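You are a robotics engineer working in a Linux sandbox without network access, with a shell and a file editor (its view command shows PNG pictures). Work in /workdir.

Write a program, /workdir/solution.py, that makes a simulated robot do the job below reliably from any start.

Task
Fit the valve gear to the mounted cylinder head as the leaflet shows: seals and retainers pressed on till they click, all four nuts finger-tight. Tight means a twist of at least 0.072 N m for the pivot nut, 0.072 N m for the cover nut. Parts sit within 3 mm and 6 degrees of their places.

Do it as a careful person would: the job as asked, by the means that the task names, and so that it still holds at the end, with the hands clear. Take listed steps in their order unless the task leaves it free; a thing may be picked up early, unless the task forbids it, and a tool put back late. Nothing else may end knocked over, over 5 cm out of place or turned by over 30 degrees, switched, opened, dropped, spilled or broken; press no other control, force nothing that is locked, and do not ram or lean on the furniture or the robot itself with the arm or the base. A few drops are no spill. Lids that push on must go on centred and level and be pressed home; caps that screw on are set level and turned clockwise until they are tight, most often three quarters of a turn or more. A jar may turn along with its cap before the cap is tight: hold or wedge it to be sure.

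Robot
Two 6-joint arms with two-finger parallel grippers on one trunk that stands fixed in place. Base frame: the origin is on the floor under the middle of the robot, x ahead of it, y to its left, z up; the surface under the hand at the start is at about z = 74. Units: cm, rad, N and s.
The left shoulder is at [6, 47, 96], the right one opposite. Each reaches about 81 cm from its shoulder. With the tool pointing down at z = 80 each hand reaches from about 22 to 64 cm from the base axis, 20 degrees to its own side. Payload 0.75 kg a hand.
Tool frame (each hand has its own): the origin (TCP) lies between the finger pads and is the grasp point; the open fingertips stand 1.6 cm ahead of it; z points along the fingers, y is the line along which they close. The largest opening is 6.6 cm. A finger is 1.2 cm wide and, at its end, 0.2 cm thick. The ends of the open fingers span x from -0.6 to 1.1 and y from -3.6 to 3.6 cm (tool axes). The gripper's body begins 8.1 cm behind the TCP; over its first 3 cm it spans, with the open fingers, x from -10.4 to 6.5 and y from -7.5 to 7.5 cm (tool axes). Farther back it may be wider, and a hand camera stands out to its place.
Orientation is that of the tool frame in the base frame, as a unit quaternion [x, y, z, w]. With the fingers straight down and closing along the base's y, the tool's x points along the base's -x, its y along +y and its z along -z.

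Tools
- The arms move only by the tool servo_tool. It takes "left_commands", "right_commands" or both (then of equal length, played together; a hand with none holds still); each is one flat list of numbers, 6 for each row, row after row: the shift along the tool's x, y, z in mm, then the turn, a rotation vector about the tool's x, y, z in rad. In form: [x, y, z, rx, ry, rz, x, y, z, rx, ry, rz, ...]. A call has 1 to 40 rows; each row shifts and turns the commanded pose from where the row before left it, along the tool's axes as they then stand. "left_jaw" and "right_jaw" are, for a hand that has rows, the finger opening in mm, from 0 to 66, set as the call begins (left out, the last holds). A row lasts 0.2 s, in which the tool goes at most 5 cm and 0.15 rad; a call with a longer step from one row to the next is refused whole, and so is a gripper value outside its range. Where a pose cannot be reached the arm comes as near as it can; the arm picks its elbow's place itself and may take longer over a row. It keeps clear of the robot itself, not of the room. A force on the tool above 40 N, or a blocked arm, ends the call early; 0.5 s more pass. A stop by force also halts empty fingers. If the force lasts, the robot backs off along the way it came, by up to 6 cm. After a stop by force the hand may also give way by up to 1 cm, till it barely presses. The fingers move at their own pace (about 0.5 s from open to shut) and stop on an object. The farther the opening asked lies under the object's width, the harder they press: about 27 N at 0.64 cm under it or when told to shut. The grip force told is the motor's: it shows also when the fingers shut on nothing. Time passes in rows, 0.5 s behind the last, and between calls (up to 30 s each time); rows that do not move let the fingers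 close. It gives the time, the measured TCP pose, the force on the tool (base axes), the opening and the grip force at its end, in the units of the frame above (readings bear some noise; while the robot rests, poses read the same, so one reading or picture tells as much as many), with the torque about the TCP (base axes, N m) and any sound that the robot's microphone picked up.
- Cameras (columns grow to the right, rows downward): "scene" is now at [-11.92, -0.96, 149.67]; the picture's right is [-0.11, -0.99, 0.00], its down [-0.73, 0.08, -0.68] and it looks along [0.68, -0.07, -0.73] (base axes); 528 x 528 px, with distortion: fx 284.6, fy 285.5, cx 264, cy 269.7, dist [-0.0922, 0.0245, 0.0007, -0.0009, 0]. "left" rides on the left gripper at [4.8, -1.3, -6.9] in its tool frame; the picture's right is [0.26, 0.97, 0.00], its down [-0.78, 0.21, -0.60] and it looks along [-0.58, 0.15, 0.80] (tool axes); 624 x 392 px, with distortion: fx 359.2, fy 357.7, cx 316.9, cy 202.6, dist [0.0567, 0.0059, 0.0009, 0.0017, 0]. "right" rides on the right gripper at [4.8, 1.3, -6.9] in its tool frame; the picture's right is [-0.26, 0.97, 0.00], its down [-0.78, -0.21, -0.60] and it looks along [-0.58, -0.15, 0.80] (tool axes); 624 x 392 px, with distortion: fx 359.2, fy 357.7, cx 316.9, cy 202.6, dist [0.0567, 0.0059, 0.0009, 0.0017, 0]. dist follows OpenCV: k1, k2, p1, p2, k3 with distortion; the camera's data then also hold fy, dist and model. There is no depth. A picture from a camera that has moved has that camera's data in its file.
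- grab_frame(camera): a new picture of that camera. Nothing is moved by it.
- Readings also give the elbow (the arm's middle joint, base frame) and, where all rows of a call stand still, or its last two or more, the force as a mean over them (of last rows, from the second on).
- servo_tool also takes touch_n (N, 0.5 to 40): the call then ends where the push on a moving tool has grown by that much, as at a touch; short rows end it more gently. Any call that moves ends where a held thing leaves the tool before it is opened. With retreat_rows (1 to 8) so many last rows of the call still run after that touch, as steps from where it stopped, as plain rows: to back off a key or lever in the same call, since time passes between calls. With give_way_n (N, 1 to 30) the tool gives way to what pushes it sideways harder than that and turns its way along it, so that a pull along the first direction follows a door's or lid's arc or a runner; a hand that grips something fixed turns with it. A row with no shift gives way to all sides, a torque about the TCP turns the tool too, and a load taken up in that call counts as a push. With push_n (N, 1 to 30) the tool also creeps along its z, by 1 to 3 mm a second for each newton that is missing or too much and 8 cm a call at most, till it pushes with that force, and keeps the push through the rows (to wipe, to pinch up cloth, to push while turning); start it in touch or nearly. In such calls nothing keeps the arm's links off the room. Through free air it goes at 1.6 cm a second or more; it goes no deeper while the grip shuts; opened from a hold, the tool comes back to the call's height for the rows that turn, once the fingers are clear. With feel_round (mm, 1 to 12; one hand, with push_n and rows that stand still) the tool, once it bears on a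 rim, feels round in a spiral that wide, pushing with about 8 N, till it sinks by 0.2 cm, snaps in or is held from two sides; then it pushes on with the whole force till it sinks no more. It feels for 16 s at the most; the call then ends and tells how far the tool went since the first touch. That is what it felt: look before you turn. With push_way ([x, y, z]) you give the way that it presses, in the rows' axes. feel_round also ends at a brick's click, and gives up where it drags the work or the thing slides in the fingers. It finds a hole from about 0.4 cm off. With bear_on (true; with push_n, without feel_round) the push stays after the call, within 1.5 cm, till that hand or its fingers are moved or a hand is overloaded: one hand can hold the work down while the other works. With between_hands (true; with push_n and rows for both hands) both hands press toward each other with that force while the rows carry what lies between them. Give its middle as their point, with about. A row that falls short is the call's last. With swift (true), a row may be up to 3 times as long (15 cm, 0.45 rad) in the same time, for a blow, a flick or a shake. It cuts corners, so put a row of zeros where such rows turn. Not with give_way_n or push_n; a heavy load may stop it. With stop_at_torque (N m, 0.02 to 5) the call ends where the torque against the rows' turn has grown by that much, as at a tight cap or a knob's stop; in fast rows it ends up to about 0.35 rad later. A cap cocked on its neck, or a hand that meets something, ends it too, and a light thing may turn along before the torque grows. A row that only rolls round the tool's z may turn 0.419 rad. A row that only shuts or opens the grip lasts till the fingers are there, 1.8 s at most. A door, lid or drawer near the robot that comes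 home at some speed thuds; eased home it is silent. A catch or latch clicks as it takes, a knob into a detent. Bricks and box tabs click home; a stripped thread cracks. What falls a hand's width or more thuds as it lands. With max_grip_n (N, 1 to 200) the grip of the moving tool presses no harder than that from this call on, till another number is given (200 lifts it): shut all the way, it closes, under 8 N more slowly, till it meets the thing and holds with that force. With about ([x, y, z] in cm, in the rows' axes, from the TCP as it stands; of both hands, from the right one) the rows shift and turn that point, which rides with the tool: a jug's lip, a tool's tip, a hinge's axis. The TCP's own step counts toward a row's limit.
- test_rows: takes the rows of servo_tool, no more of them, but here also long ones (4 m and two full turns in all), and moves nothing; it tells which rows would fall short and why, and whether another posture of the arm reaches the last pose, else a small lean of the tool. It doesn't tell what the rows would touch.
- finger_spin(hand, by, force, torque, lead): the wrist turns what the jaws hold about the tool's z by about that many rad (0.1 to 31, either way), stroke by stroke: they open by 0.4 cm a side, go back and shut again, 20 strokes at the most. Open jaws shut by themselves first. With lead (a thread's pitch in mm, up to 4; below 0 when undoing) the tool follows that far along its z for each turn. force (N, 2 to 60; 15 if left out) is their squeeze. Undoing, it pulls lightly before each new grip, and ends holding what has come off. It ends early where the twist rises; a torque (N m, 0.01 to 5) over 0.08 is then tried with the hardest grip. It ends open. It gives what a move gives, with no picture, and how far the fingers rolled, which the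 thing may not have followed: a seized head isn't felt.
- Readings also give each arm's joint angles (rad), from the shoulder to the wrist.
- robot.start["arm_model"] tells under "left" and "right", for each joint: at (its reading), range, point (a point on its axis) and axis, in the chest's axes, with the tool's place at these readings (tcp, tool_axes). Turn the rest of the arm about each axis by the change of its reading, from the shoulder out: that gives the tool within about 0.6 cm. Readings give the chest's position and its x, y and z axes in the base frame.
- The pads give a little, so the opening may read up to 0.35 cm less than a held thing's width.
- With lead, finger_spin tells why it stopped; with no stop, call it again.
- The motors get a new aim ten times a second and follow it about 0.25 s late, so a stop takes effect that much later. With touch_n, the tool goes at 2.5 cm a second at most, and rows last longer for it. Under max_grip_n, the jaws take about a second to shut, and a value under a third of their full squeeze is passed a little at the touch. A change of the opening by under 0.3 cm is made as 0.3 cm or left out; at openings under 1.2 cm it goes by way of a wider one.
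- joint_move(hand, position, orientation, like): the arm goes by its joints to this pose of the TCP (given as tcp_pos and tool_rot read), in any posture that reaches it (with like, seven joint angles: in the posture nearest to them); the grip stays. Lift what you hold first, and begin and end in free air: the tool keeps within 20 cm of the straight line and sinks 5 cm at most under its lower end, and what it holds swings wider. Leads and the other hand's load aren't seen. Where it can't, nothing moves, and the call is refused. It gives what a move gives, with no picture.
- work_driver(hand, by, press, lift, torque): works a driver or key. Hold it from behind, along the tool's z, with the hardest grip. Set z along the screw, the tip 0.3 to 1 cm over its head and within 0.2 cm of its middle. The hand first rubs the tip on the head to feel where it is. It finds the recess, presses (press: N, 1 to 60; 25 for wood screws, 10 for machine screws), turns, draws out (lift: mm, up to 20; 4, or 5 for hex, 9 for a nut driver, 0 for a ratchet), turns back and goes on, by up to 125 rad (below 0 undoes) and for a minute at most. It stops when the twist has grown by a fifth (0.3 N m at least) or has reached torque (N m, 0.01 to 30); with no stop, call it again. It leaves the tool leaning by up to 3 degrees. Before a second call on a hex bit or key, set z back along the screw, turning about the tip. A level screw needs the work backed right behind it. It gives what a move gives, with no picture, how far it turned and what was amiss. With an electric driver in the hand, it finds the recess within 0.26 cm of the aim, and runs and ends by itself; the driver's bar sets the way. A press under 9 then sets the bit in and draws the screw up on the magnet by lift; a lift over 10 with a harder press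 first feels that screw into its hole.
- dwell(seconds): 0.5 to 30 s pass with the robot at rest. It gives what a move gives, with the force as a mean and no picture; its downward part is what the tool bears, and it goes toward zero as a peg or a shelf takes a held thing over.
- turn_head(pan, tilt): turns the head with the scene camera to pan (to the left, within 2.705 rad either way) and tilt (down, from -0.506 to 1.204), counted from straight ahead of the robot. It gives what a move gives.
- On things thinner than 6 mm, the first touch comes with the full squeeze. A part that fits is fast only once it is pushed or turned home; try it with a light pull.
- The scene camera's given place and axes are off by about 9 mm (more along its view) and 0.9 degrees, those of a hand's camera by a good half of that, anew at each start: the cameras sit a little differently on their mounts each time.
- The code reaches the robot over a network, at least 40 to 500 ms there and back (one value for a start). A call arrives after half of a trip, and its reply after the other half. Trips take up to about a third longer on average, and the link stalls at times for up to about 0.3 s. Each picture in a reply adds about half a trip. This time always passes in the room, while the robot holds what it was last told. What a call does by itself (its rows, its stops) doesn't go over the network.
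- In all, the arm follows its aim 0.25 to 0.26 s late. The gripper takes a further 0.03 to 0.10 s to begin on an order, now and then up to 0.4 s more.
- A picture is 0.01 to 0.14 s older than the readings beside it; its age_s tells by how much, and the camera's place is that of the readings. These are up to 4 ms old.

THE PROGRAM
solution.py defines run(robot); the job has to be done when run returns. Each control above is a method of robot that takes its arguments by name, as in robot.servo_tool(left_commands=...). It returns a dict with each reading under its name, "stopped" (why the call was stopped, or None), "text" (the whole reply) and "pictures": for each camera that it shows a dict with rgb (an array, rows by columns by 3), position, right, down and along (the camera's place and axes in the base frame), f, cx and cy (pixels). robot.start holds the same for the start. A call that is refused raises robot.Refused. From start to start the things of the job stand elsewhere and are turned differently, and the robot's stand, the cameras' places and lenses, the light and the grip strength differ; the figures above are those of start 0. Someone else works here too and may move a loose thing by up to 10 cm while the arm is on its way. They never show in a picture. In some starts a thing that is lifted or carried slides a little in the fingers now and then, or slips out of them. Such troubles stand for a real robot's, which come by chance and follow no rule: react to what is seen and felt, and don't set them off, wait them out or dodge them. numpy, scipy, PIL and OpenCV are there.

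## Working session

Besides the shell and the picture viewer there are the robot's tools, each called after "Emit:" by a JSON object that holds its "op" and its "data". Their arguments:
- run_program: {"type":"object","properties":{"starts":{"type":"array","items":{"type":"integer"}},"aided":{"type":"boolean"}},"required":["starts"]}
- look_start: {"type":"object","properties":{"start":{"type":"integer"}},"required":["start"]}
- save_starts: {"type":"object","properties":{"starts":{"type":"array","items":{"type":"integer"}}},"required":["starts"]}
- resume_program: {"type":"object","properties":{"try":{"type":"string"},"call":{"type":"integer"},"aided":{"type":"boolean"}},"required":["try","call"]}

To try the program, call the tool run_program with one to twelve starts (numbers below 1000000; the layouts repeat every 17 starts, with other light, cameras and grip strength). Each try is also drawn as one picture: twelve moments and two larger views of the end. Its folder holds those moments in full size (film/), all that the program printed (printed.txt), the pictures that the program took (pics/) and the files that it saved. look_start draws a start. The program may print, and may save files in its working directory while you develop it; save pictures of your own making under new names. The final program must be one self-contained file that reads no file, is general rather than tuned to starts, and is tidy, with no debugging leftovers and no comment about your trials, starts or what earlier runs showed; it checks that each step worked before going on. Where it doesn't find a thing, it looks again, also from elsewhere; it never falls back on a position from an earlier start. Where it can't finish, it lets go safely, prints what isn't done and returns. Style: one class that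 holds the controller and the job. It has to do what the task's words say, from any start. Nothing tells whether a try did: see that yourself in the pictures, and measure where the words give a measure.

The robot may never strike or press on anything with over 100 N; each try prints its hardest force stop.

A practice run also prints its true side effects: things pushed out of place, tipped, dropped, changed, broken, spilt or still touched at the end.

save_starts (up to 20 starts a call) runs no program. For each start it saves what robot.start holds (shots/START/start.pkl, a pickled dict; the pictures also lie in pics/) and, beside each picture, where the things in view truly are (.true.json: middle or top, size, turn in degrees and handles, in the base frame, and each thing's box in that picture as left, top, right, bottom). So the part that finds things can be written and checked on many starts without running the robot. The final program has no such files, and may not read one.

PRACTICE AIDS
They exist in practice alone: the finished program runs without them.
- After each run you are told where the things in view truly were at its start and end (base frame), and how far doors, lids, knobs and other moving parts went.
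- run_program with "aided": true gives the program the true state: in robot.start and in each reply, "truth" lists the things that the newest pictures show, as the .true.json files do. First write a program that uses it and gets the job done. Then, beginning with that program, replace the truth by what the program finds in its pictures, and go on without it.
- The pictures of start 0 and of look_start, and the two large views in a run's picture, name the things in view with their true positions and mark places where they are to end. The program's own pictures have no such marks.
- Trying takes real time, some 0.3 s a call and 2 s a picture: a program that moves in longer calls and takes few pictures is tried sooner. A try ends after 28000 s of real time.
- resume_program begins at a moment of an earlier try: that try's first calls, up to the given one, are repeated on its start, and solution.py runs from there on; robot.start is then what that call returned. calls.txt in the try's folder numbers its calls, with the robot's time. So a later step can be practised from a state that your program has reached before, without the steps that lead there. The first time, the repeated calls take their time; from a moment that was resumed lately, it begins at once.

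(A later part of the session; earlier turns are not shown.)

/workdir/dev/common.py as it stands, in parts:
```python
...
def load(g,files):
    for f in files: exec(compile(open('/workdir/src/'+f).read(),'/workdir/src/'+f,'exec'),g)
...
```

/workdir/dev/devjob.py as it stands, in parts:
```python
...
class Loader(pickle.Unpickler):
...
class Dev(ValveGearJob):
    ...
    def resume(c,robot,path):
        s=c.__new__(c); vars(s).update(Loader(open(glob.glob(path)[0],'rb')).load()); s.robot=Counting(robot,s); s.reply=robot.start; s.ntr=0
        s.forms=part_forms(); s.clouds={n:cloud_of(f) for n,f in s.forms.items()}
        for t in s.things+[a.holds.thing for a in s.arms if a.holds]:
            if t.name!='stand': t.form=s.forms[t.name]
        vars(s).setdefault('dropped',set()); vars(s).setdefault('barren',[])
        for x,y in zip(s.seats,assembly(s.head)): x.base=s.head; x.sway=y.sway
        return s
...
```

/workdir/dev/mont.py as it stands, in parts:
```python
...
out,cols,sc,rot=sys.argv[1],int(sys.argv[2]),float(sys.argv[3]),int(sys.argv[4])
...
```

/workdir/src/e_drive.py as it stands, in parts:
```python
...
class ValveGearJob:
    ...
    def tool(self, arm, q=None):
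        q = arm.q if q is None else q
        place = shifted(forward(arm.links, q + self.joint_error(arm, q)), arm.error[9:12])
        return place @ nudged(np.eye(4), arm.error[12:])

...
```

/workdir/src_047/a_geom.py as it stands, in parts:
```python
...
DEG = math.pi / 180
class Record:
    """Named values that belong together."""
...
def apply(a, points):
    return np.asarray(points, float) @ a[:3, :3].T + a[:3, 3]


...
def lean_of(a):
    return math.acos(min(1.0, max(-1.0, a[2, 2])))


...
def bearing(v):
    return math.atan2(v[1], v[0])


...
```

```bash
cd /workdir; cat src/e_drive.py; grep -n 'v[0-9]' runs/049_start110/log.txt | sed -n 1,60p | cut -c1-140 | tail -32; ls runs/049_start110 runs/049_start110/film
```

```text
# ----------------------------------------------------------------------------- the job

# A joint trails its command by bias + way * play + load * sag + way * |load| * drag (degrees, N m).
LAG = np.array([[0, 0.14, 0, 0], [0, 0.45, -0.13, 0.06], [0, 0.42, -0.05, 0], [0, 0.15, -0.6, 0], [0, 0.2, -0.3, 0],
                [0, 0.12, 0, 0]]) * DEG
LAG_SPREAD = np.array([[0.1, 0.05, 0, 0], [0.4, 0.25, 0.04, 0.03], [0.3, 0.2, 0.06, 0.02], [0.15, 0.05, 0.3, 0],
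                       [0.2, 0.08, 0.3, 0], [0.2, 0.05, 0, 0]]) * DEG
LAG_NOISE = np.array([0.06, 0.1, 0.13, 0.12, 0.13, 0.14]) * DEG
COMMAND_NOISE = np.repeat([0.07, 0.15 * DEG], 3)
GIVE = np.array([0.33, 0.33, 0.3, 0.6, 0.55, 1.0]) * DEG
SHOULDER = 12.9  # a shoulder lifts by a degree a row for each N m that its load stays below this

# What the readings miss: six joint offsets, three joints' bending, the base's place, the hand's seat.
ERROR_SPREAD = np.r_[np.array([1.2, 1.2, 1.5, 4, 4, 5, 0.05, 0.1, 0.3]) * DEG, [0.15] * 3, [0.08] * 3, [0.3 * DEG] * 3]
BENDING = [1, 2, 4]


class Trouble(Exception):
    """A step did not go as planned."""


SETBACKS = (Trouble, ValueError, LookupError, cv2.error)


class ValveGearJob:
    """Drives both arms by their cameras and fits the valve gear, part by part."""

    def __init__(self, robot):
        self.robot, self.reply, self.sounds = robot, robot.start, []
        self.forms = part_forms()
        self.clouds = {name: cloud_of(form) for name, form in self.forms.items()}
        self.shell = cloud_of(shape(fingers_form(6.6, True).solids[-4:]), 1.5)
        self.things, self.sightings, self.seats, self.head = [], [], assembly(None), None
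        self.shunned, self.tried = collections.Counter(), None
        self.lost_at, self.dropped, self.barren = None, set(), []
        self.arms = [self.new_arm(name, 18 * k) for k, name in enumerate(("left", "right"))]
        self.belief = np.diag(np.tile(ERROR_SPREAD, 2) ** 2)
        self.take_in(robot.start)

    def new_arm(self, name, first):
        start = self.robot.start
        links = links_of(start["arm_model"][name], np.array(start["chest position"]))
        mount = inv(self.read_pose(start, name)) @ view_of(start["pictures"][name]).read
        return Record(name=name, links=links, side=np.sign(links.shoulder[1]), mount=mount, error=np.zeros(18),
                      slots=np.arange(first, first + 18), lag=LAG.copy(), lag_cover=[np.diag(s ** 2) for s in LAG_SPREAD],
                      aim=None, command=None, way=np.zeros(6), synced=False, holds=None, parked=False, bench=np.array([150.0, 120.0, 84.0]))

    def partner(self, arm):
        return next(other for other in self.arms if other is not arm)

    # ------------------------------------------------------------------------ readings

    @staticmethod
    def read_pose(reply, name):
        return pose(reply[name + "_tcp_pos"], axes=Rotation.from_quat(reply[name + "_tool_rot"]).as_matrix())

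    def call(self, control, **arguments):
        try:
            reply = getattr(self.robot, control)(**arguments)
        except self.robot.Refused as refusal:
            raise Trouble(f"the robot refused a call ({refusal})") from refusal
        self.take_in(reply)
        return reply

    def take_in(self, reply):
        self.reply = reply
        self.sounds += [word for word in ("click", "snap", "thud", "crack") if word in reply["text"]]
        weights = np.repeat([100, 700], 3)
        for arm in self.arms:
            q = np.array(reply[arm.name + "_joint angles"])[JOINTS] * arm.links.signs
            miss = step_between(forward(arm.links, q), self.read_pose(reply, arm.name)) * weights
            rates = jacobian_of(arm.links, q) * weights[:, None]
            arm.q = q + np.linalg.solve(rates.T @ rates + np.eye(6) * 1500 ** 2, rates.T @ miss)
            arm.opening, arm.squeeze = reply[arm.name + "_grip_width"], reply[arm.name + "_finger_force"]
            arm.force = np.array(reply.get(arm.name + "_mean force", reply[arm.name + "_contact_force"]))

    # ------------------------------------------------------------- where the hands truly are

    @staticmethod
    def joint_error(arm, q):
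        error = arm.error[:6].copy()
        error[BENDING] += arm.error[6:9] * weight_on(arm.links, q)[BENDING]
        return error

    def tool(self, arm, q=None):
        q = arm.q if q is None else q
        place = shifted(forward(arm.links, q + self.joint_error(arm, q)), arm.error[9:12])
        return place @ nudged(np.eye(4), arm.error[12:])

    def joints_for(self, arm, tool):
        """The joint readings at which the tool truly has this pose, or None if there are none."""
        q = inverse(arm.links, shifted(tool @ inv(nudged(np.eye(4), arm.error[12:])), -arm.error[9:12]))
        if q is not None:
            q = wrap(q - self.joint_error(arm, q - arm.error[:6]))
            if np.all((q > arm.links.limits[:, 0] + 0.02) & (q < arm.links.limits[:, 1] - 0.02)) and q[2] > 0.33:
                return q
        return None

    def joints_near(self, arm, tool):
        """Like joints_for, but leans the tool a little about its fingertips where that brings it within reach."""
        tip = apply(tool, [0, 0, 1.6])
        for angle in np.arange(0, 7, 1.5) * DEG:
            for axis in np.vstack([np.eye(3), -np.eye(3)]):
                swing = turn(axis * angle)
                q = self.joints_for(arm, pose(tip - swing @ tip, axes=swing) @ tool)
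                if q is not None:
                    return q
        return None

    def error_rates(self, arm, q, point):
        """How a pose seen at this point moves with each of the arm's errors."""
        tool, points, axes = forward(arm.links, q + self.joint_error(arm, q), True)
        joints = np.vstack([np.cross(axes, point - points).T, axes.T])
        return np.c_[joints, (joints * weight_on(arm.links, q))[:, BENDING], np.eye(6)[:, :3],
                     carried_to(point, tool[:3, 3]) @ np.kron(np.eye(2), tool[:3, :3])]

    # ------------------------------------------------------------------------- motion

    @staticmethod
    def lag_terms(arm, q, way):
        load = weight_on(arm.links, q)
        return np.c_[np.ones(6), way, load, way * np.abs(load)]

    def lag_at(self, arm, q, way):
        return np.sum(arm.lag * self.lag_terms(arm, q, way), 1)

    def resting_aim(self, arm):
        """The joint commands under which the arm stays where it is."""
        return arm.q + self.lag_at(arm, arm.q, np.zeros(6))

    @staticmethod
    def doubt_lag(arm):
        for cover, noise in zip(arm.lag_cover, LAG_NOISE):
            cover[0, 0] += (4 * noise) ** 2

    def learn_lag(self, arm, distance):
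        """After a move through free air, updates how far each joint trails its command."""
        terms = self.lag_terms(arm, arm.q, arm.way)
        noise = LAG_NOISE ** 2 + np.linalg.pinv(jacobian_of(arm.links, arm.q)) ** 2 @ COMMAND_NOISE ** 2
        for j, cover in enumerate(arm.lag_cover):
            cover[0, 0] += (LAG_NOISE[j] * (0.2 + 0.04 * min(distance, 25))) ** 2
            if abs(arm.way[j]) > 0.95:
                gain = cover @ terms[j] / (terms[j] @ cover @ terms[j] + noise[j])
                arm.lag[j] += gain * np.clip(arm.aim[j] - arm.q[j] - arm.lag[j] @ terms[j], -1.5 * DEG, 1.5 * DEG)
                cover -= np.outer(gain, terms[j] @ cover)
        arm.lag[:, 1] = arm.lag[:, 1].clip(0.3 * LAG[:, 1], 2.5 * LAG[:, 1])

    def sync(self, arm, q=None):
        """Commands the arm by an absolute pose, so that its command is known exactly again."""
        q = self.resting_aim(arm) if q is None else q
        place, arm.synced = forward(arm.links, q), True
        self.call("joint_move", hand=arm.name, position=place[:3, 3].tolist(),
                  orientation=Rotation.from_matrix(place[:3, :3]).as_quat().tolist(),
                  like=np.insert(q * arm.links.signs, 2, 0).tolist())
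        arm.aim, arm.command = q, place

    def send(self, arm, aims, opening=None, **options):
        """Plays joint commands, a row each; tells whether they ran through."""
        rows = []
        for aim in aims:
            start, goal = arm.command, forward(arm.links, aim)
            step = step_between(start, goal)
            count = int(max(norm(step[:3]) / 4.8, norm(step[3:]) / 0.145)) + 1
            for k in range(count):
                rest = inv(arm.command) @ nudged(start, step * (k + 1) / count)
                shift, swing = np.round(rest[:3, 3], 2), np.round(turn_vector(rest), 3)
                rows.append([*shift * 10, *swing])
                arm.command = arm.command @ pose(shift, axes=turn(swing))
        if opening is not None:
            options[arm.name + "_jaw"] = float(np.clip(opening * 10, 0, 66))
        arm.aim, arm.parked = aims[-1], False
        for first in range(0, len(rows), 40):
            reply = self.call("servo_tool", **{arm.name + "_commands": np.ravel(rows[first:first + 40]).tolist()}, **options)
            stopped = reply["stopped"] or "commanded pose" in reply["text"] or "out of reach" in reply["text"]
            if stopped:
                arm.aim, arm.synced = self.resting_aim(arm), False
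                arm.command = forward(arm.links, arm.aim)
                self.doubt_lag(arm)
            if arm.holds and ("left the tool" in reply["text"] or arm.opening < 0.4 * arm.holds.hold.width):
                self.tried = None
                raise Trouble(f"the {arm.holds.thing.name} has left the fingers")
            if stopped:
                return False
        return True

    def glide(self, arm, path, speed=4.0, free=True, push=None, pause=0, **options):
        """Moves through joint waypoints, leading each joint by its lag; speed is in cm a row."""
        path = np.array([arm.q, *path])
        poses = [forward(arm.links, q) for q in path]
        steps = np.array([step_between(a, b) for a, b in zip(poses, poses[1:])])
        spare = SHOULDER - np.abs([weight_on(arm.links, q)[1] for q in path[1:]])
        spare -= 1.5 * bool(arm.holds and arm.holds.thing.name == "cover")
        lengths = np.max([np.linalg.norm(steps[:, :3], axis=1), np.linalg.norm(steps[:, 3:], axis=1) * 28,
                          np.abs(np.diff(path, axis=0)).max(1) * 24,
                          -np.diff(path[:, 1]) / DEG / np.maximum(spare, 0.25) * speed], 0)
        marks = np.r_[0, np.cumsum(lengths + 1e-9)]
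        count = int(marks[-1] / speed + (2.5 if marks[-1] > 2 * speed else 1.0))
        pace = np.minimum(np.minimum(np.arange(count) + 0.6, count - np.arange(count) - 0.4), 2)
        middle, edge = self.lag_at(arm, arm.q, np.zeros(6)), self.lag_at(arm, arm.q, np.ones(6))
        moving = np.ptp(path, axis=0) > 0.35 * LAG_NOISE
        way, last, aims = ((arm.aim - arm.q - middle) / (edge - middle)).clip(-1, 1), arm.q, []
        for mark in np.cumsum(pace) / pace.sum() * marks[-1]:
            q = np.array([np.interp(mark, marks, column) for column in path.T])
            way, last, lead = (way + (q - last) / (0.2 * LAG_NOISE)).clip(-1, 1) * moving, q, 0
            if push is not None:
                lead = GIVE * (jacobian_of(arm.links, q)[:3].T @ push) / 100
                way = (lead / (0.1 * DEG)).clip(-1, 1)
            aims.append(q + self.lag_at(arm, q, way) + lead)
        arm.way = way
        done = self.send(arm, [arm.aim] * pause + aims, **options)
        if free and push is None:
            if not done:
                raise Trouble("the arm was stopped on its way")
            self.learn_lag(arm, marks[-1])
        return done

    def line(self, arm, goals, start=None):
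        """Joint waypoints along straight lines through the tool poses, or None if they leave the reach."""
        here, path = self.tool(arm) if start is None else start, []
        for goal in goals:
            step = step_between(here, goal)
            count = int(max(norm(step[:3]) / 1.0, norm(step[3:]) / 0.1)) + 1
            path += [self.joints_near(arm, blend(here, goal, (k + 1) / count)) for k in range(count)]
            here = goal
        if any(q is None for q in path) or np.abs(np.diff([path[0], *path], axis=0)).max() > 0.8:
            return None
        return path

    def slide(self, arm, *goals, speed=1.5, **options):
        path = self.line(arm, goals)
        if path is None:
            raise Trouble("a pose is out of reach")
        return self.glide(arm, path, speed, **options)

    def wiggle(self, arm, goal, radius, loops):
        """Moves to a pose while the wrist draws small circles."""
        end, count = self.joints_near(arm, goal), 8 * loops
        if end is None:
            raise Trouble("a pose is out of reach")
        path, angles = np.linspace(arm.q, end, count + 1)[1:], np.arange(1, count + 1) * math.pi / 4
        swing = radius / arm.links.hand * np.minimum(np.minimum(angles / 4, (angles[-1] - angles) / 2), 1)
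        path[:, 3] += swing * np.sin(angles) / max(math.sin(end[4]), 0.4)
        path[:, 4] += swing * np.cos(angles)
        return self.glide(arm, path, max(radius, norm(step_between(self.tool(arm), goal)[:3]) / count), free=False)

    def settle(self, arm, goal, across, height, point=(0, 0, 1.4), turned=1.2 * DEG, tries=5, free=True):
        """Corrects the tool till a point that rides with it lies where the goal has it, asking less with each try."""
        lag, misses = arm.lag.copy(), []
        for count in range(tries + 1):
            here, slack = self.tool(arm), 1.25 ** count
            miss = apply(goal, point) - apply(here, point)
            misses.append(norm(miss))
            if count >= 3 and misses[-1] > max(0.8 * misses[0], 0.35):
                arm.lag = lag
                if free and misses[-1] > 0.55:
                    raise Trouble("something holds the hand back")
                return
            if count == tries or max(norm(miss[:2]) / across, abs(miss[2]) / height,
                                     norm(step_between(here, goal)[3:]) / turned) < slack:
                return
            end = self.joints_near(arm, goal)
            if count and misses[-1] > 0.25 * slack and end is not None:
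                arm.lag[:, 0] += 0.7 * (end - arm.q).clip(-1.5 * DEG, 1.5 * DEG)
                self.doubt_lag(arm)
            self.slide(arm, goal, speed=0.6, free=free)

    def grip(self, arm, opening, rows=3, **options):
        """Sets the fingers while the arm stays where it is."""
        return self.send(arm, [self.resting_aim(arm)] * rows, opening, **options)

    def shut(self, arm, force):
        """Closes the fingers with this force, and waits till they stand still."""
        for _ in range(8):
            was = arm.opening
            self.grip(arm, 0, 4, max_grip_n=force)
            if was - arm.opening < 0.03:
                break
72:279 #68   v25 rod score 0.85 len 43 sur 2.0 mm [-3.1 -3.3 -0.1] deg [-4.4  1.9  0.3]
74:279 #68   v25 rocker score 0.00 len 0 sur 0.0 mm [0. 0. 0.] deg [0. 0. 0.]
75:279 #68   v25 head score 0.76 len 241 sur 1.6 mm [0.8 0.  1.5] deg [ 0.1  0.  -0.2]
77:284 #70   v26 head score 0.72 len 736 sur 2.0 mm [ 0.2 -0.8  2.1] deg [ 0.1  0.3 -0.2]
78:284 #71   v27 rod score 0.84 len 48 sur 0.6 mm [-0.  -0.8 -0.1] deg [-0.5 -0.1 -0. ]
80:284 #71   v27 head score 0.75 len 254 sur 0.5 mm [ 0.1  0.1 -0.1] deg [ 0.2  0.  -0. ]
81:284 #71   v26 rod score 0.69 len 107 sur 1.5 mm [ 0.2 -1.  -0.5] deg [-0.9  1.3 -0.6]
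84:311 #79   v28 rod score 0.63 len 45 sur 1.6 mm [-1.3 -0.2  0.3] deg [ 0.2 -0.   0.5]
86:311 #79   v28 head score 0.70 len 949 sur 0.6 mm [-0.  -0.4 -0.2] deg [0.1 0.2 0.1]
89:315 #81   v29 rod score 0.62 len 55 sur 1.5 mm [-1.1 -0.4 -3.3] deg [-1.6  0.7  0.6]
91:315 #81   v29 head score 0.66 len 618 sur 0.4 mm [ 0.1  0.  -0.4] deg [0.  0.1 0. ]
98:328 #83   v30 rod score 0.75 len 56 sur 3.1 mm [ 1.6 -7.9 -0.2] deg [-3.9 -0.7 -0.2]
99:328 #83   v30 rod score 0.82 len 48 sur 2.3 mm [-15.9 -30.1   5.7] deg [-14.3   7.7   0.4]
100:328 #83   v30 rod score 0.83 len 50 sur 1.6 mm [-19.2 -34.8   3.7] deg [-16.6   9.3   0.1]
102:328 #83   v30 rocker score 0.00 len 0 sur 0.0 mm [0. 0. 0.] deg [0. 0. 0.]
103:328 #83   v30 head score 0.79 len 112 sur 3.0 mm [0.1 0.3 2.1] deg [0.6 0.2 0.2]
105:333 #85   v31 head score 0.78 len 735 sur 1.1 mm [-0.1 -0.7  0.1] deg [-0.   0.4 -0. ]
106:333 #86   v32 rod score 0.82 len 44 sur 0.8 mm [0.  0.  0.2] deg [-0.  0. -0.]
108:333 #86   v32 head score 0.80 len 110 sur 0.9 mm [-0.1  0.3 -0. ] deg [ 0.3  0.1 -0. ]
109:333 #86   v31 rod score 0.77 len 48 sur 0.9 mm [ 2.2  1.5 -0.8] deg [ 1.  -0.6 -0. ]
112:371 #97   v33 rod score 0.55 len 47 sur 0.7 mm [ 0.8 -0.3 -0.1] deg [ 0.   0.1 -0.4]
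113:371 #97   v33 rod score 0.81 len 54 sur 2.8 mm [ -1.5   8.1 -26.6] deg [-10.6   0.7   1. ]
115:371 #97   v33 head score 0.74 len 575 sur 0.4 mm [ 0.2 -0.4  0.1] deg [-0.1  0.   0.1]
123:386 #99   v34 rod score 0.65 len 52 sur 1.4 mm [-0.8 -5.2 -0.5] deg [-2.6  0.4  0.1]
125:386 #99   v34 rocker score 0.00 len 0 sur 0.0 mm [0. 0. 0.] deg [0. 0. 0.]
126:386 #99   v34 head score 0.84 len 122 sur 0.8 mm [-0.3 -0.1 -0.2] deg [-0.1  0.  -0.2]
128:390 #101   v35 head score 0.79 len 661 sur 0.9 mm [-0.3  0.7 -0. ] deg [0.1 0.3 0.1]
129:390 #102   v36 rod score 0.67 len 52 sur 0.6 mm [-1.  -1.7 -0.1] deg [-0.8  0.5  0.1]
131:390 #102   v36 head score 0.81 len 140 sur 0.3 mm [0.  0.2 0.1] deg [-0.1 -0.  -0. ]
132:390 #102   v35 rod score 0.76 len 65 sur 4.9 mm [-10.7 -14.6  -0.6] deg [-6.1  2.9  0.5]
133:390 #102   v35 rod score 0.45 len 73 sur 2.0 mm [ -4.1 -14.4  -1.1] deg [-3.6  0.2  0.3]
134:390 #102   v35 rod score 0.76 len 69 sur 1.3 mm [ -7.  -21.    1.4] deg [-7.4  2.2  0.4]
runs/049_start110:
calls.txt
ck_S.pkl
ck_t01.pkl
film
film.png
log.txt
moves.pkl
pics
printed.txt
solution.py
v001.jpg
v001.pkl
v002.jpg
v002.pkl
v003.jpg
v003.pkl
v004.jpg
v004.pkl
v005.jpg
v005.pkl
v006.jpg
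v006.pkl
v007.jpg
v007.pkl
v008.jpg
v008.pkl
v009.jpg
v009.pkl
v010.jpg
v010.pkl
v011.jpg
v011.pkl
v012.jpg
v012.pkl
v013.jpg
v013.pkl
v014.jpg
v014.pkl
v015.jpg
v015.pkl
v016.jpg
v016.pkl
v017.jpg
v017.pkl
v018.jpg
v018.pkl
v019.jpg
v019.pkl
v020.jpg
v020.pkl
v021.jpg
v021.pkl
v022.jpg
v022.pkl
v023.jpg
v023.pkl
v024.jpg
v024.pkl
v025.jpg
v025.pkl
v026.jpg
v026.pkl
v027.jpg
v027.pkl
v028.jpg
v028.pkl
v029.jpg
v029.pkl
v030.jpg
v030.pkl
v031.jpg
v031.pkl
v032.jpg
v032.pkl
v033.jpg
v033.pkl
v034.jpg
v034.pkl
v035.jpg
v035.pkl
v036.jpg
v036.pkl
v037.jpg
v037.pkl
v038.jpg
v038.pkl
v039.jpg
v039.pkl
v040.jpg
v040.pkl
v041.jpg
v041.pkl

runs/049_start110/film:
00_0s.png
01_14s.png
02_35s.png
03_71s.png
04_110s.png
05_143s.png
06_181s.png
07_212s.png
08_284s.png
09_371s.png
10_436s.png
11_504s.png
```

```bash
cd /workdir; cat dev/mont.py; python3 dev/mont.py /tmp/m.png 2 1.3 0 runs/049_start110/v025.jpg runs/049_start110/v026.jpg runs/049_start110/v027.jpg runs/049_start110/v028.jpg; sed -n 66,82p runs/049_start110/calls.txt | cut -c1-200; python3 - <<'E'
import sys; sys.path.insert(0,'/workdir/dev')
exec(open('/workdir/dev/devjob.py').read())
def moves(run):
    f=open('/workdir/runs/%s/moves.pkl'%run,'rb'); out=[]
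    while 1:
        try: out.append(Loader(f).load())
        except EOFError: return out
run='049_start110'
J=Dev.resume(Record(start={'clock':0}),'/workdir/runs/%s/ck_t01.pkl'%(run))
for m in moves(run):
    if 270<m['t0']<312:
        arm=[a for a in J.arms if a.name==m['arm']][0]
        def tip(q): T=J.tool(arm,q); return (apply(T,[0,0,1.6])).round(2), round(bearing(T[:3,2])/DEG), round(180-lean_of(T)/DEG)
        print('%.0f'%m['t0'],m['arm'],m['by'],len(m['path']),'goal',*tip(m['path'][-1]),'got',*tip(m['q1']),m['ok'])
E
```

```text
import sys,cv2,numpy as np,os
# usage: mont.py out cols scale rot files...
out,cols,sc,rot=sys.argv[1],int(sys.argv[2]),float(sys.argv[3]),int(sys.argv[4])
ims=[]
for f in sys.argv[5:]:
    im=cv2.imread(f)
    if rot: im=im[::-1,::-1].copy()
    im=cv2.resize(im,None,fx=sc,fy=sc,interpolation=cv2.INTER_CUBIC if sc>1 else cv2.INTER_AREA)
    cv2.putText(im,os.path.basename(f)[:-4],(5,15),0,.5,(0,255,255),1); ims.append(im)
H=max(i.shape[0] for i in ims);W=max(i.shape[1] for i in ims)
ims=[cv2.copyMakeBorder(i,0,H-i.shape[0],0,W-i.shape[1],0) for i in ims]
while len(ims)%cols: ims.append(ims[0]*0)
cv2.imwrite(out,np.vstack([np.hstack(ims[i:i+cols]) for i in range(0,len(ims),cols)]))
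66 272.7 s servo_tool
67 279.4 s servo_tool
68 279.6 s grab_frame
69 284.2 s servo_tool
70 284.5 s grab_frame
71 285.0 s grab_frame
72 289.3 s servo_tool
73 291.3 s servo_tool
74 292.3 s servo_tool
75 296.3 s servo_tool
76 299.1 s servo_tool
77 303.9 s servo_tool
78 311.4 s servo_tool
79 311.7 s grab_frame
80 315.0 s servo_tool
81 315.2 s grab_frame
82 327.9 s servo_tool
270 right pick 4 goal [40.88 21.75 89.02] 58 58 got [41.05 21.76 89.08] 58 57 True
273 right travel 71 goal [58.25  0.85 87.34] 80 55 got [58.4   0.62 87.52] 79 55 True
279 left post_watch 53 goal [57.1  13.18 83.14] -93 30 got [57.08 13.32 83.  ] -93 30 True
284 right shove 1 goal [58.29  0.98 86.44] 80 59 got [58.26  0.97 86.36] 80 59 True
289 right shove 2 goal [58.29  0.98 85.25] 80 59 got [58.32  0.98 85.4 ] 80 59 True
291 right settle 1 goal [58.29  0.98 84.95] 80 59 got [58.31  0.93 84.99] 80 59 True
292 right shove 5 goal [59.87 -2.86 84.95] 80 59 got [59.82 -2.88 84.87] 80 59 True
296 right shove 5 goal [59.59 -2.33 88.37] 80 59 got [59.51 -2.32 88.09] 80 59 True
299 left park 53 goal [ 27.02  43.98 106.4 ] 11 0 got [ 27.1   44.04 106.44] -54 0 True
304 right travel 121 goal [61.93 -9.15 91.37] 85 50 got [61.88 -9.3  91.23] 85 50 True
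311 right travel 13 goal [ 62.08 -12.75  92.49] 80 35 got [ 62.02 -12.88  92.38] 80 35 True
```

View /tmp/m.png

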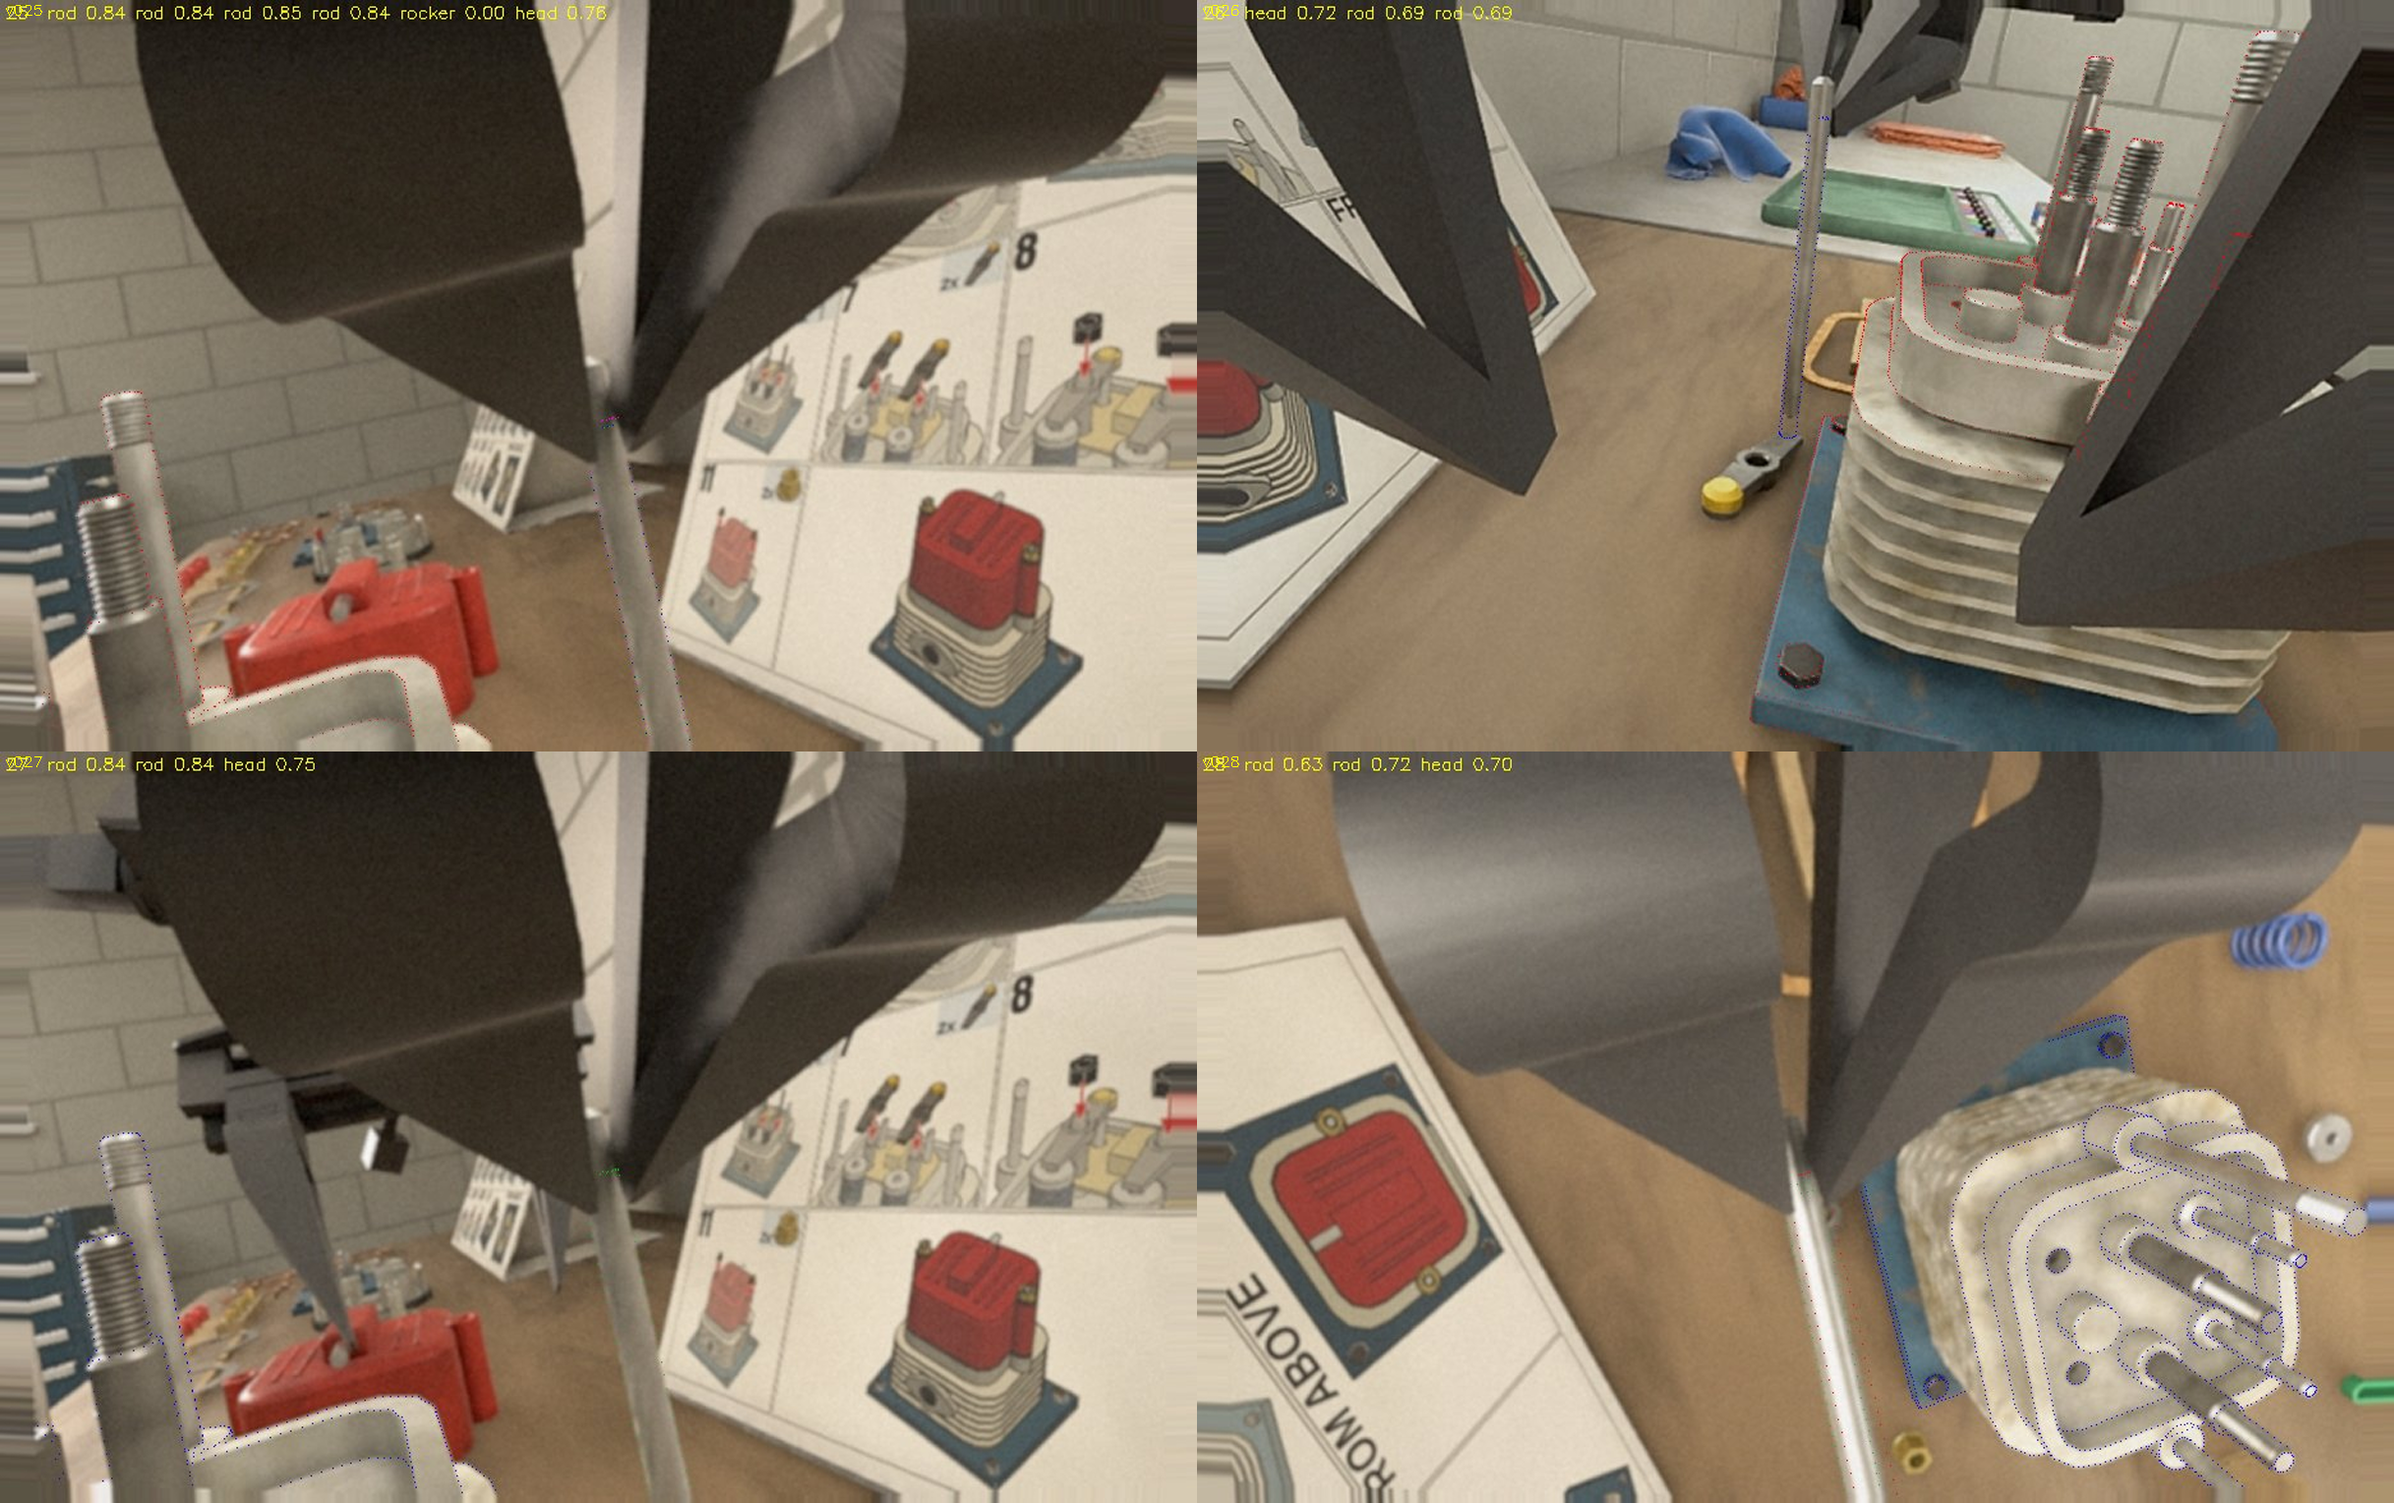

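```bash
cd /workdir; ls runs/049_start110/pics | sed -n 24,42p; python3 - <<'E'
import cv2,numpy as np
ims=[]
for n in (26,31,35,39,40):
    im=cv2.imread('/workdir/runs/049_start110/v%03d.jpg'%n); print(im.shape)
    ims.append(cv2.resize(im[0:500,330:620],None,fx=1.6,fy=1.6,interpolation=cv2.INTER_CUBIC))
cv2.imwrite('/tmp/m.png',np.hstack(ims))
E
grep -n '"rod"\|"rocker"' src/c_parts.py | cut -c1-220; cat src/f_see.py
```

```text
031_right.png
034_right.json
034_right.png
037_right.json
037_right.png
041_right.json
041_right.png
045_left.json
045_left.png
048_left.json
048_left.png
051_left.json
051_left.png
053_left.json
053_left.png
056_left.json
056_left.png
059_left.json
059_left.png
(588, 936, 3)
(588, 936, 3)
(588, 936, 3)
(588, 936, 3)
(588, 936, 3)
83:        "rod": shape([post(0.3, 0.15, 10.75)], 0.2),
84:        "rocker": shape([post(0.85, 0, 0.89, bore=0.52), post(0.715, 0.28, 0.745, 2.4),
124:PERIOD = {name: angle * DEG for angle, names in ((0, ("seal", "spring", "retainer", "rod")), (60, ("pivot nut", "cover nut")),
126:                                                 (360, ("plate", "rocker", "cover", "rack", "head", "leaflet")))
130:TOPPLED = {"seal": (90,), "spring": (90,), "retainer": (180, 90), "plate": (180, 153, -153), "rod": (90,),
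131:           "rocker": (90, -90, 180), "pivot nut": (90,), "cover nut": (180, 105)}
132:TWO_ENDED = ("seal", "spring", "rod", "pivot nut")
138:    for angle in (0,) * (name != "rod") + TOPPLED.get(name, ()) * toppled:
161:    if name == "rocker":
171:    height, width = {"seal": (0.25, 1.3), "spring": (1.9, 2.3), "retainer": (0.28, 2.4), "rod": (9.0, 0.6),
178:    if name == "rocker":
220:             ("rod", 2.8, pair, 1.5, [9.5, 8.4], 2.0), ("rocker", 0.4, pair, 12.14, [14.0], 12.3),
227:WATCHED = ("rod", "gasket")  # these go on under the eyes of both hands
243:         "rack": ("wood", 0.25, 0.78), "plate": ("brass", 0.5, 0.87), "rocker": ("steel", 0.35, 0.69),
245:         "pivot nut": ("black", 0.18, 0.86), "seal": ("green", 0.3, 0.79), "rod": ("steel", 0.4, 0.8)}
251:MARKS = {"cover": [(3, "steel")], "rocker": [(4, "brass")], "gasket": [(1, "cork"), (2, "cork")]}
256:    dim = name in ("pivot nut", "rod") and lean_of(place) > 1

    # ------------------------------------------------------------------------- seeing

    def look(self, arm):
        """A hand's view; it also tells how a held thing lies in the fingers."""
        view = view_of(self.robot.grab_frame(camera=arm.name)["pictures"][arm.name])
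        view.arm, view.q, view.opening = arm, arm.q.copy(), arm.opening
        view.held = [(fingers_form(round(arm.opening, 2)), inv(arm.mount))]
        view.pose, arm.view = self.tool(arm) @ arm.mount, view
        if arm.holds:
            view.shows_load = self.in_hand(view)
            view.held.append((arm.holds.thing.form, inv(arm.mount) @ arm.holds.place))
        return view

    def in_hand(self, view):
        """Finds how the held thing lies between the fingers; tells whether the picture shows it."""
        held, tool = view.arm.holds, self.tool(view.arm, view.q)
        found = self.find_held(view, tool, held)
        if found.score > 0.35:
            held.place, held.seen = inv(tool) @ found.pose, True
        return found.score > 0.35

    def find_held(self, view, tool, held, play=0.0):
        """The best fit of a thing between a tool's fingers; play is the covariance of that tool's place in the view."""
        thing, scale, best = held.thing, min(held.thing.form.radius, 2), None
        thing.pose = tool @ held.place
        carry = carried_to(thing.pose[:3, 3], apply(tool, [0, 0, 1.4]))
        usual = (0.1, 1.5) if not (thing.name == "rod" and thing.base) else (0.03, 1.0) if held.seen else (0.1, 0.3)
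        for shift, swing in (usual, (0.4, 6.0), (0.5, 15.0)):
            spread = np.r_[shift, 0.03, shift, np.array([0.5, swing, 0.5]) * DEG * scale]
            found = self.search(view, thing, carry @ spread_along(tool, spread) @ carry.T + play)
            if best is None or found.score > best.score + 0.08:
                best = found
            if best.score > (0.6 if swing < 2 else 0.5) and best.surprise < 3:
                break
        if thing.name == "gasket":
            return self.rolled(view, tool, thing, best.pose, play)
        return self.swung(view, tool, thing, best, play) if thing.name == "rod" else best

    def rolled(self, view, tool, gasket, place, play):
        """The gasket may also roll about the bar by which it is held: the fit that explains most edges."""
        tip, normal, others = apply(tool, [0, 0, 1.5]), place[:3, 2], self.blockers(view, gasket)
        bar = unit(np.cross(tool[:3, 1], normal))
        axes, carry = np.c_[bar, np.cross(normal, bar), normal], carried_to(place[:3, 3], tip)
        cover = carry @ spread_along(axes, [0.15, 0.03, 0.1, 6 * DEG, 3 * DEG, 1 * DEG]) @ carry.T + play
        swings = [turn(axes @ [roll, pitch, 0] * DEG) for roll in range(-15, 16, 3) for pitch in (-3, 0, 3)]
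        fits = [fit(view, gasket.form, place, cover, others, 6, pose(tip - swing @ tip, axes=swing) @ place, 6) for swing in swings]
        return max(fits, key=lambda f: (f.score - 0.5) * f.length - 0.3 * f.surprise ** 2)

    def swung(self, view, tool, rod, found, play):
        """A rod's foot may have swung aside while its top looks the same: the fit that explains clearly more edges."""
        top, others = apply(found.pose, 10.75 * UP), self.blockers(view, rod)
        carry = carried_to(found.pose[:3, 3], top)
        cover = carry @ spread_along(tool, [0.15, 0.03, 0.15, 0.7 * DEG, 10 * DEG, 0.7 * DEG]) @ carry.T + play
        swings = [turn(tool[:3, 1] * angle * DEG) for angle in np.arange(-24, 24.1, 1.5)]
        fits = [fit(view, rod.form, found.pose, cover, others, 5, pose(top - swing @ top, axes=swing) @ found.pose, 6)
                for swing in swings]
        return max([found, *fits], key=lambda f: (f.score - 0.45) * f.length + 3 * (f is found))

    @staticmethod
    def weight_of(view, info, place):
        """What a fit tells of how a part stands to the head, whose own distance the view leaves in doubt."""
        ray = np.r_[unit(place[:3, 3] - view.pose[:3, 3]), 0, 0, 0]
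        noise = np.diag(np.repeat([0.03, 0.3 * DEG], 3) ** 2) + np.outer(ray, ray) * 0.2 ** 2
        return info - info @ np.linalg.solve(info + np.linalg.inv(noise), info)

    def watch(self, arm):
        """The other hand's view of this one at work, with the camera's pose in the head's frame; None if it fails."""
        view, tool = self.look(self.partner(arm)), self.tool(arm)
        view.held += [(fingers_form(round(arm.opening, 1), True), inv(view.pose) @ tool),
                      (arm.holds.thing.form, inv(view.pose) @ tool @ arm.holds.place)]
        found = self.sight(view, self.head, 0.45)
        if found:
            view.eye, view.held = inv(found.pose) @ view.pose, view.held[:2]
        return found and view

    def cross_check(self, own, other):
        """Joins what both hands' cameras show of a held part; tells whether the other one's view helped."""
        held, tool, spread = own.arm.holds, self.tool(own.arm), np.repeat([0.3, 2 * DEG], 3)
        other.pose, own.held = held.frame @ other.eye, own.held[:1]
        second = self.find_held(other, tool, held, np.diag(spread ** 2 / 5))
        if second.score < 0.5 or second.length < 20:
            return False
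        first = fit(own, held.thing.form, second.pose, spread, self.blockers(own, held.thing), 5)
        rows = [(self.weight_of(view, found.info, second.pose), step_between(second.pose, found.measured))
                for view, found in ((own, first), (other, second)) if found.score > 0.45]
        step = np.linalg.solve(np.diag(spread ** -2.0) + sum(w for w, _ in rows), sum(w @ miss for w, miss in rows))
        self.note("    crossed", first.score, second.score, second.length, step_between(tool @ held.place, nudged(second.pose, step)) * np.repeat([10, 1 / DEG], 3))
        held.place = inv(tool) @ nudged(second.pose, step)
        return True

    def find_mount(self, arm, views):
        """Finds the camera's place on the hand from the fingertips' outlines; tells whether they fit."""
        cover = spread_along(arm.mount, [0.7, 0.7, 1.2, *[0.6 * DEG] * 3])
        across, along = np.linspace(-2.4, 2.4, 7), np.linspace(-2.8, 2.8, 15)
        places = [pose(arm.mount[:3, :3] @ shift) for shift in itertools.product(across, across, along)]
        shown = [(Record(**{**vars(view), "pose": arm.mount, "held": []}), fingers_form(round(view.opening, 2)))
                 for view in views]
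        starts = [fit(view, form, np.eye(4), cover, start=start).pose
                  for view, form in shown[-3:] for start in sweep(view, form, places, 22, keep=8)]
        fits = max(([fit(view, form, np.eye(4), cover, reach=5, start=start) for view, form in shown] for start in starts),
                   key=lambda row: sum(f.score for f in row))
        self.note("fingers", np.array([f.score for f in fits]), np.array([f.pose[2, 3] for f in fits]))
        if np.mean([f.score for f in fits]) < (0.6 if len(views) < 6 else 0.53):
            return False
        info = np.linalg.inv(cover) + sum(f.info for f in fits)
        step = np.linalg.solve(info, sum(f.info @ step_between(np.eye(4), f.measured) for f in fits))
        arm.mount = inv(nudged(np.eye(4), step)) @ arm.mount
        for view in views:
            view.held = [(view.held[0][0], inv(arm.mount))]
            view.pose = self.tool(arm, view.q) @ arm.mount
        return True

    def new_thing(self, name, place, doubt=2.0, sure=1.0):
        """A thing that stands on the table about here."""
        toppled = lean_of(place) > 1
        height, tilt = (0.4, 0.08) if name == "gasket" else (0.03, 0.015) if toppled else (0.01, 0.001)
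        turned = 1e-3 if PERIOD[name] == 0 and abs(place[2, 2]) > 0.99 else 0.15
        spread = np.array([doubt, doubt, height, tilt, tilt, turned])
        return Record(name=name, form=self.forms[name], pose=place, rest=place, spread=spread, slots=None, seat=None,
                      base=None, sure=sure)

    def forget(self, thing):
        """Strikes a thing, and what rests on it, from the list."""
        if thing:
            self.things = [other for other in self.things if other is not thing and other.base is not thing]
            if thing.seat:
                thing.seat.part = None

    def lose(self, thing, dropped):
        """Notes that a thing has to be found anew, and whether it may have toppled."""
        self.forget(thing)
        self.lost_at, self.barren = middle_of(thing), []
        if dropped:
            self.dropped.add(thing.name)

    def sight_noise(self, view, thing):
        """What the arm's play and a picture's blur add to a sighting, as a covariance."""
        eye, point = view.pose[:3, 3], thing.pose[:3, 3]
        rates = carried_to(point, self.tool(view.arm, view.q)[:3, 3]) * np.repeat([0.035, 0.1 * DEG], 3)
        ray, pixel = point - eye, norm(point - eye) / (view.f * thing.form.radius)
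        depth = np.r_[ray * 0.5 * pixel, 0, 0, 0]
        return rates @ rates.T + np.outer(depth, depth) + np.diag(np.repeat([0, pixel], 3) ** 2)

    def doubt_of(self, view, thing):
        """The covariance of the pose at which this view should show the thing."""
        rates = self.error_rates(view.arm, view.q, thing.pose[:3, 3])
        if thing.slots is None:
            cover = rates @ self.belief[np.ix_(view.arm.slots, view.arm.slots)] @ rates.T + np.diag(thing.spread ** 2)
        else:
            slots, rates = np.r_[view.arm.slots, thing.slots], np.c_[rates, -np.eye(6)]
            cover = rates @ self.belief[np.ix_(slots, slots)] @ rates.T
        return 2 * (cover + self.sight_noise(view, thing))

    def blockers(self, view, thing):
        """The things that may stand between the camera and this one."""
        eye, middle = view.pose[:3, 3], middle_of(thing)
        out = []
        for other in self.things:
            to = middle_of(other) - eye
            along = np.clip(to @ unit(middle - eye), 0, norm(middle - eye))
            if other is not thing and norm(to - unit(middle - eye) * along) < other.form.radius + thing.form.radius:
                out.append((other.form, other.pose))
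        return out

    def search(self, view, thing, cover):
        """The best fit of a thing's shape within its doubt."""
        ray = middle_of(thing) - view.pose[:3, 3]
        flat, size = np.eye(3) - np.outer(unit(ray), unit(ray)), thing.form.radius * view.f / norm(ray)
        across = math.sqrt(np.linalg.eigvalsh(flat @ cover[:3, :3] @ flat)[-1]) * view.f / norm(ray)
        depth = math.sqrt(unit(ray) @ cover[:3, :3] @ unit(ray))
        others, starts = self.blockers(view, thing), [thing.pose]
        if across > 4:
            shares = (0, -0.8, 0.8, -1.6, 1.6) if depth / norm(ray) * size > 2.5 else (0,)
            places = [shifted(thing.pose, unit(ray) * depth * share) for share in shares]
            starts = sweep(view, thing.form, places, min(2.5 * across + 4, 110), others)
        fits = [fit(view, thing.form, thing.pose, cover, others, min(8.0, 3 + 2 * across), start) for start in starts]
        return max(fits, key=lambda f: f.score * min(f.length, 12) / 12 - 0.004 * f.surprise ** 2)

    def sight(self, view, thing, least):
        """Looks for a thing where it is believed to be; a sighting corrects it and the arm's errors."""
        view.pose = self.tool(view.arm, view.q) @ view.arm.mount
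        if thing.name == "stand":
            thing.form = stand_form([rod.offset[1, 3] for rod in self.things if rod.base is thing])
        cover = self.doubt_of(view, thing)
        found = self.search(view, thing, cover)
        if found.score < 0.85 * usual_score(thing.name, thing.pose) and found.length >= 8:
            wider = self.search(view, thing, cover + np.diag(np.repeat([0.1, 0], 3)))
            found = wider if wider.score > found.score + 0.1 else found
        if found.score < least or found.length < 8 or found.surprise > 5:
            return None
        self.record(view, thing, found)
        return found

    def pose_in(self, view, thing):
        """The pose of the head or the stand as this very view shows it."""
        found = self.sight(view, thing, 0.3)
        return found.pose if found else thing.pose

    def record(self, view, thing, found):
        spin = np.r_[0, 0, 0, thing.pose[:3, 2]] * (PERIOD[thing.name] == 0)
        noise = self.sight_noise(view, thing) + np.outer(spin, spin) + np.eye(6) * 1e-9
        weight = found.info - found.info @ np.linalg.solve(found.info + np.linalg.inv(noise), found.info)
        if thing.slots is None:
            thing.pose = thing.rest = nudged(thing.rest, step_between(thing.rest, found.pose) * [1, 1, 0, 0, 0, 1])
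            thing.spread = np.r_[5, 5, thing.spread[2:]]
        relative = inv(view.pose) @ found.pose
        self.sightings.append(Record(arm=view.arm, q=view.q, thing=thing, weight=weight,
                                     relative=inv(view.pose) @ found.measured))
        self.calibrate()
        view.pose = self.tool(view.arm, view.q) @ view.arm.mount
        found.pose = view.pose @ relative

    def calibrate(self):
        """Solves for the arms' errors and the things' poses that explain all sightings best."""
        things = list({id(s.thing): s.thing for s in self.sightings}.values())
        for k, thing in enumerate(things):
            thing.slots = np.arange(6) + 36 + 6 * k
        stiffness = 1 / np.concatenate([ERROR_SPREAD, ERROR_SPREAD] + [thing.spread for thing in things]) ** 2
        for _ in range(6):
            info = np.diag(stiffness)
            pull = -stiffness * np.concatenate([arm.error for arm in self.arms]
                                               + [step_between(thing.rest, thing.pose) for thing in things])
            for s in self.sightings:
                seen = self.tool(s.arm, s.q) @ s.arm.mount @ s.relative
                miss = step_between(s.thing.pose, seen)
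                slots, rates = np.r_[s.arm.slots, s.thing.slots], np.c_[self.error_rates(s.arm, s.q, seen[:3, 3]), -np.eye(6)]
                s.misfit = math.sqrt(max(miss @ s.weight @ miss, 0))
                weighted = rates.T @ s.weight * min(1, 4 / (s.misfit + 1e-9))
                info[np.ix_(slots, slots)] += weighted @ rates
                pull[slots] -= weighted @ miss
            self.belief = np.linalg.inv(info)
            step = self.belief @ pull
            for arm in self.arms:
                arm.error = arm.error + step[arm.slots]
            for thing in things:
                thing.pose = nudged(thing.pose, step[thing.slots])
            if step @ info @ step < 1:
                break
        for thing in self.things:
            if thing.base:
                thing.pose = thing.base.pose @ thing.offset
```

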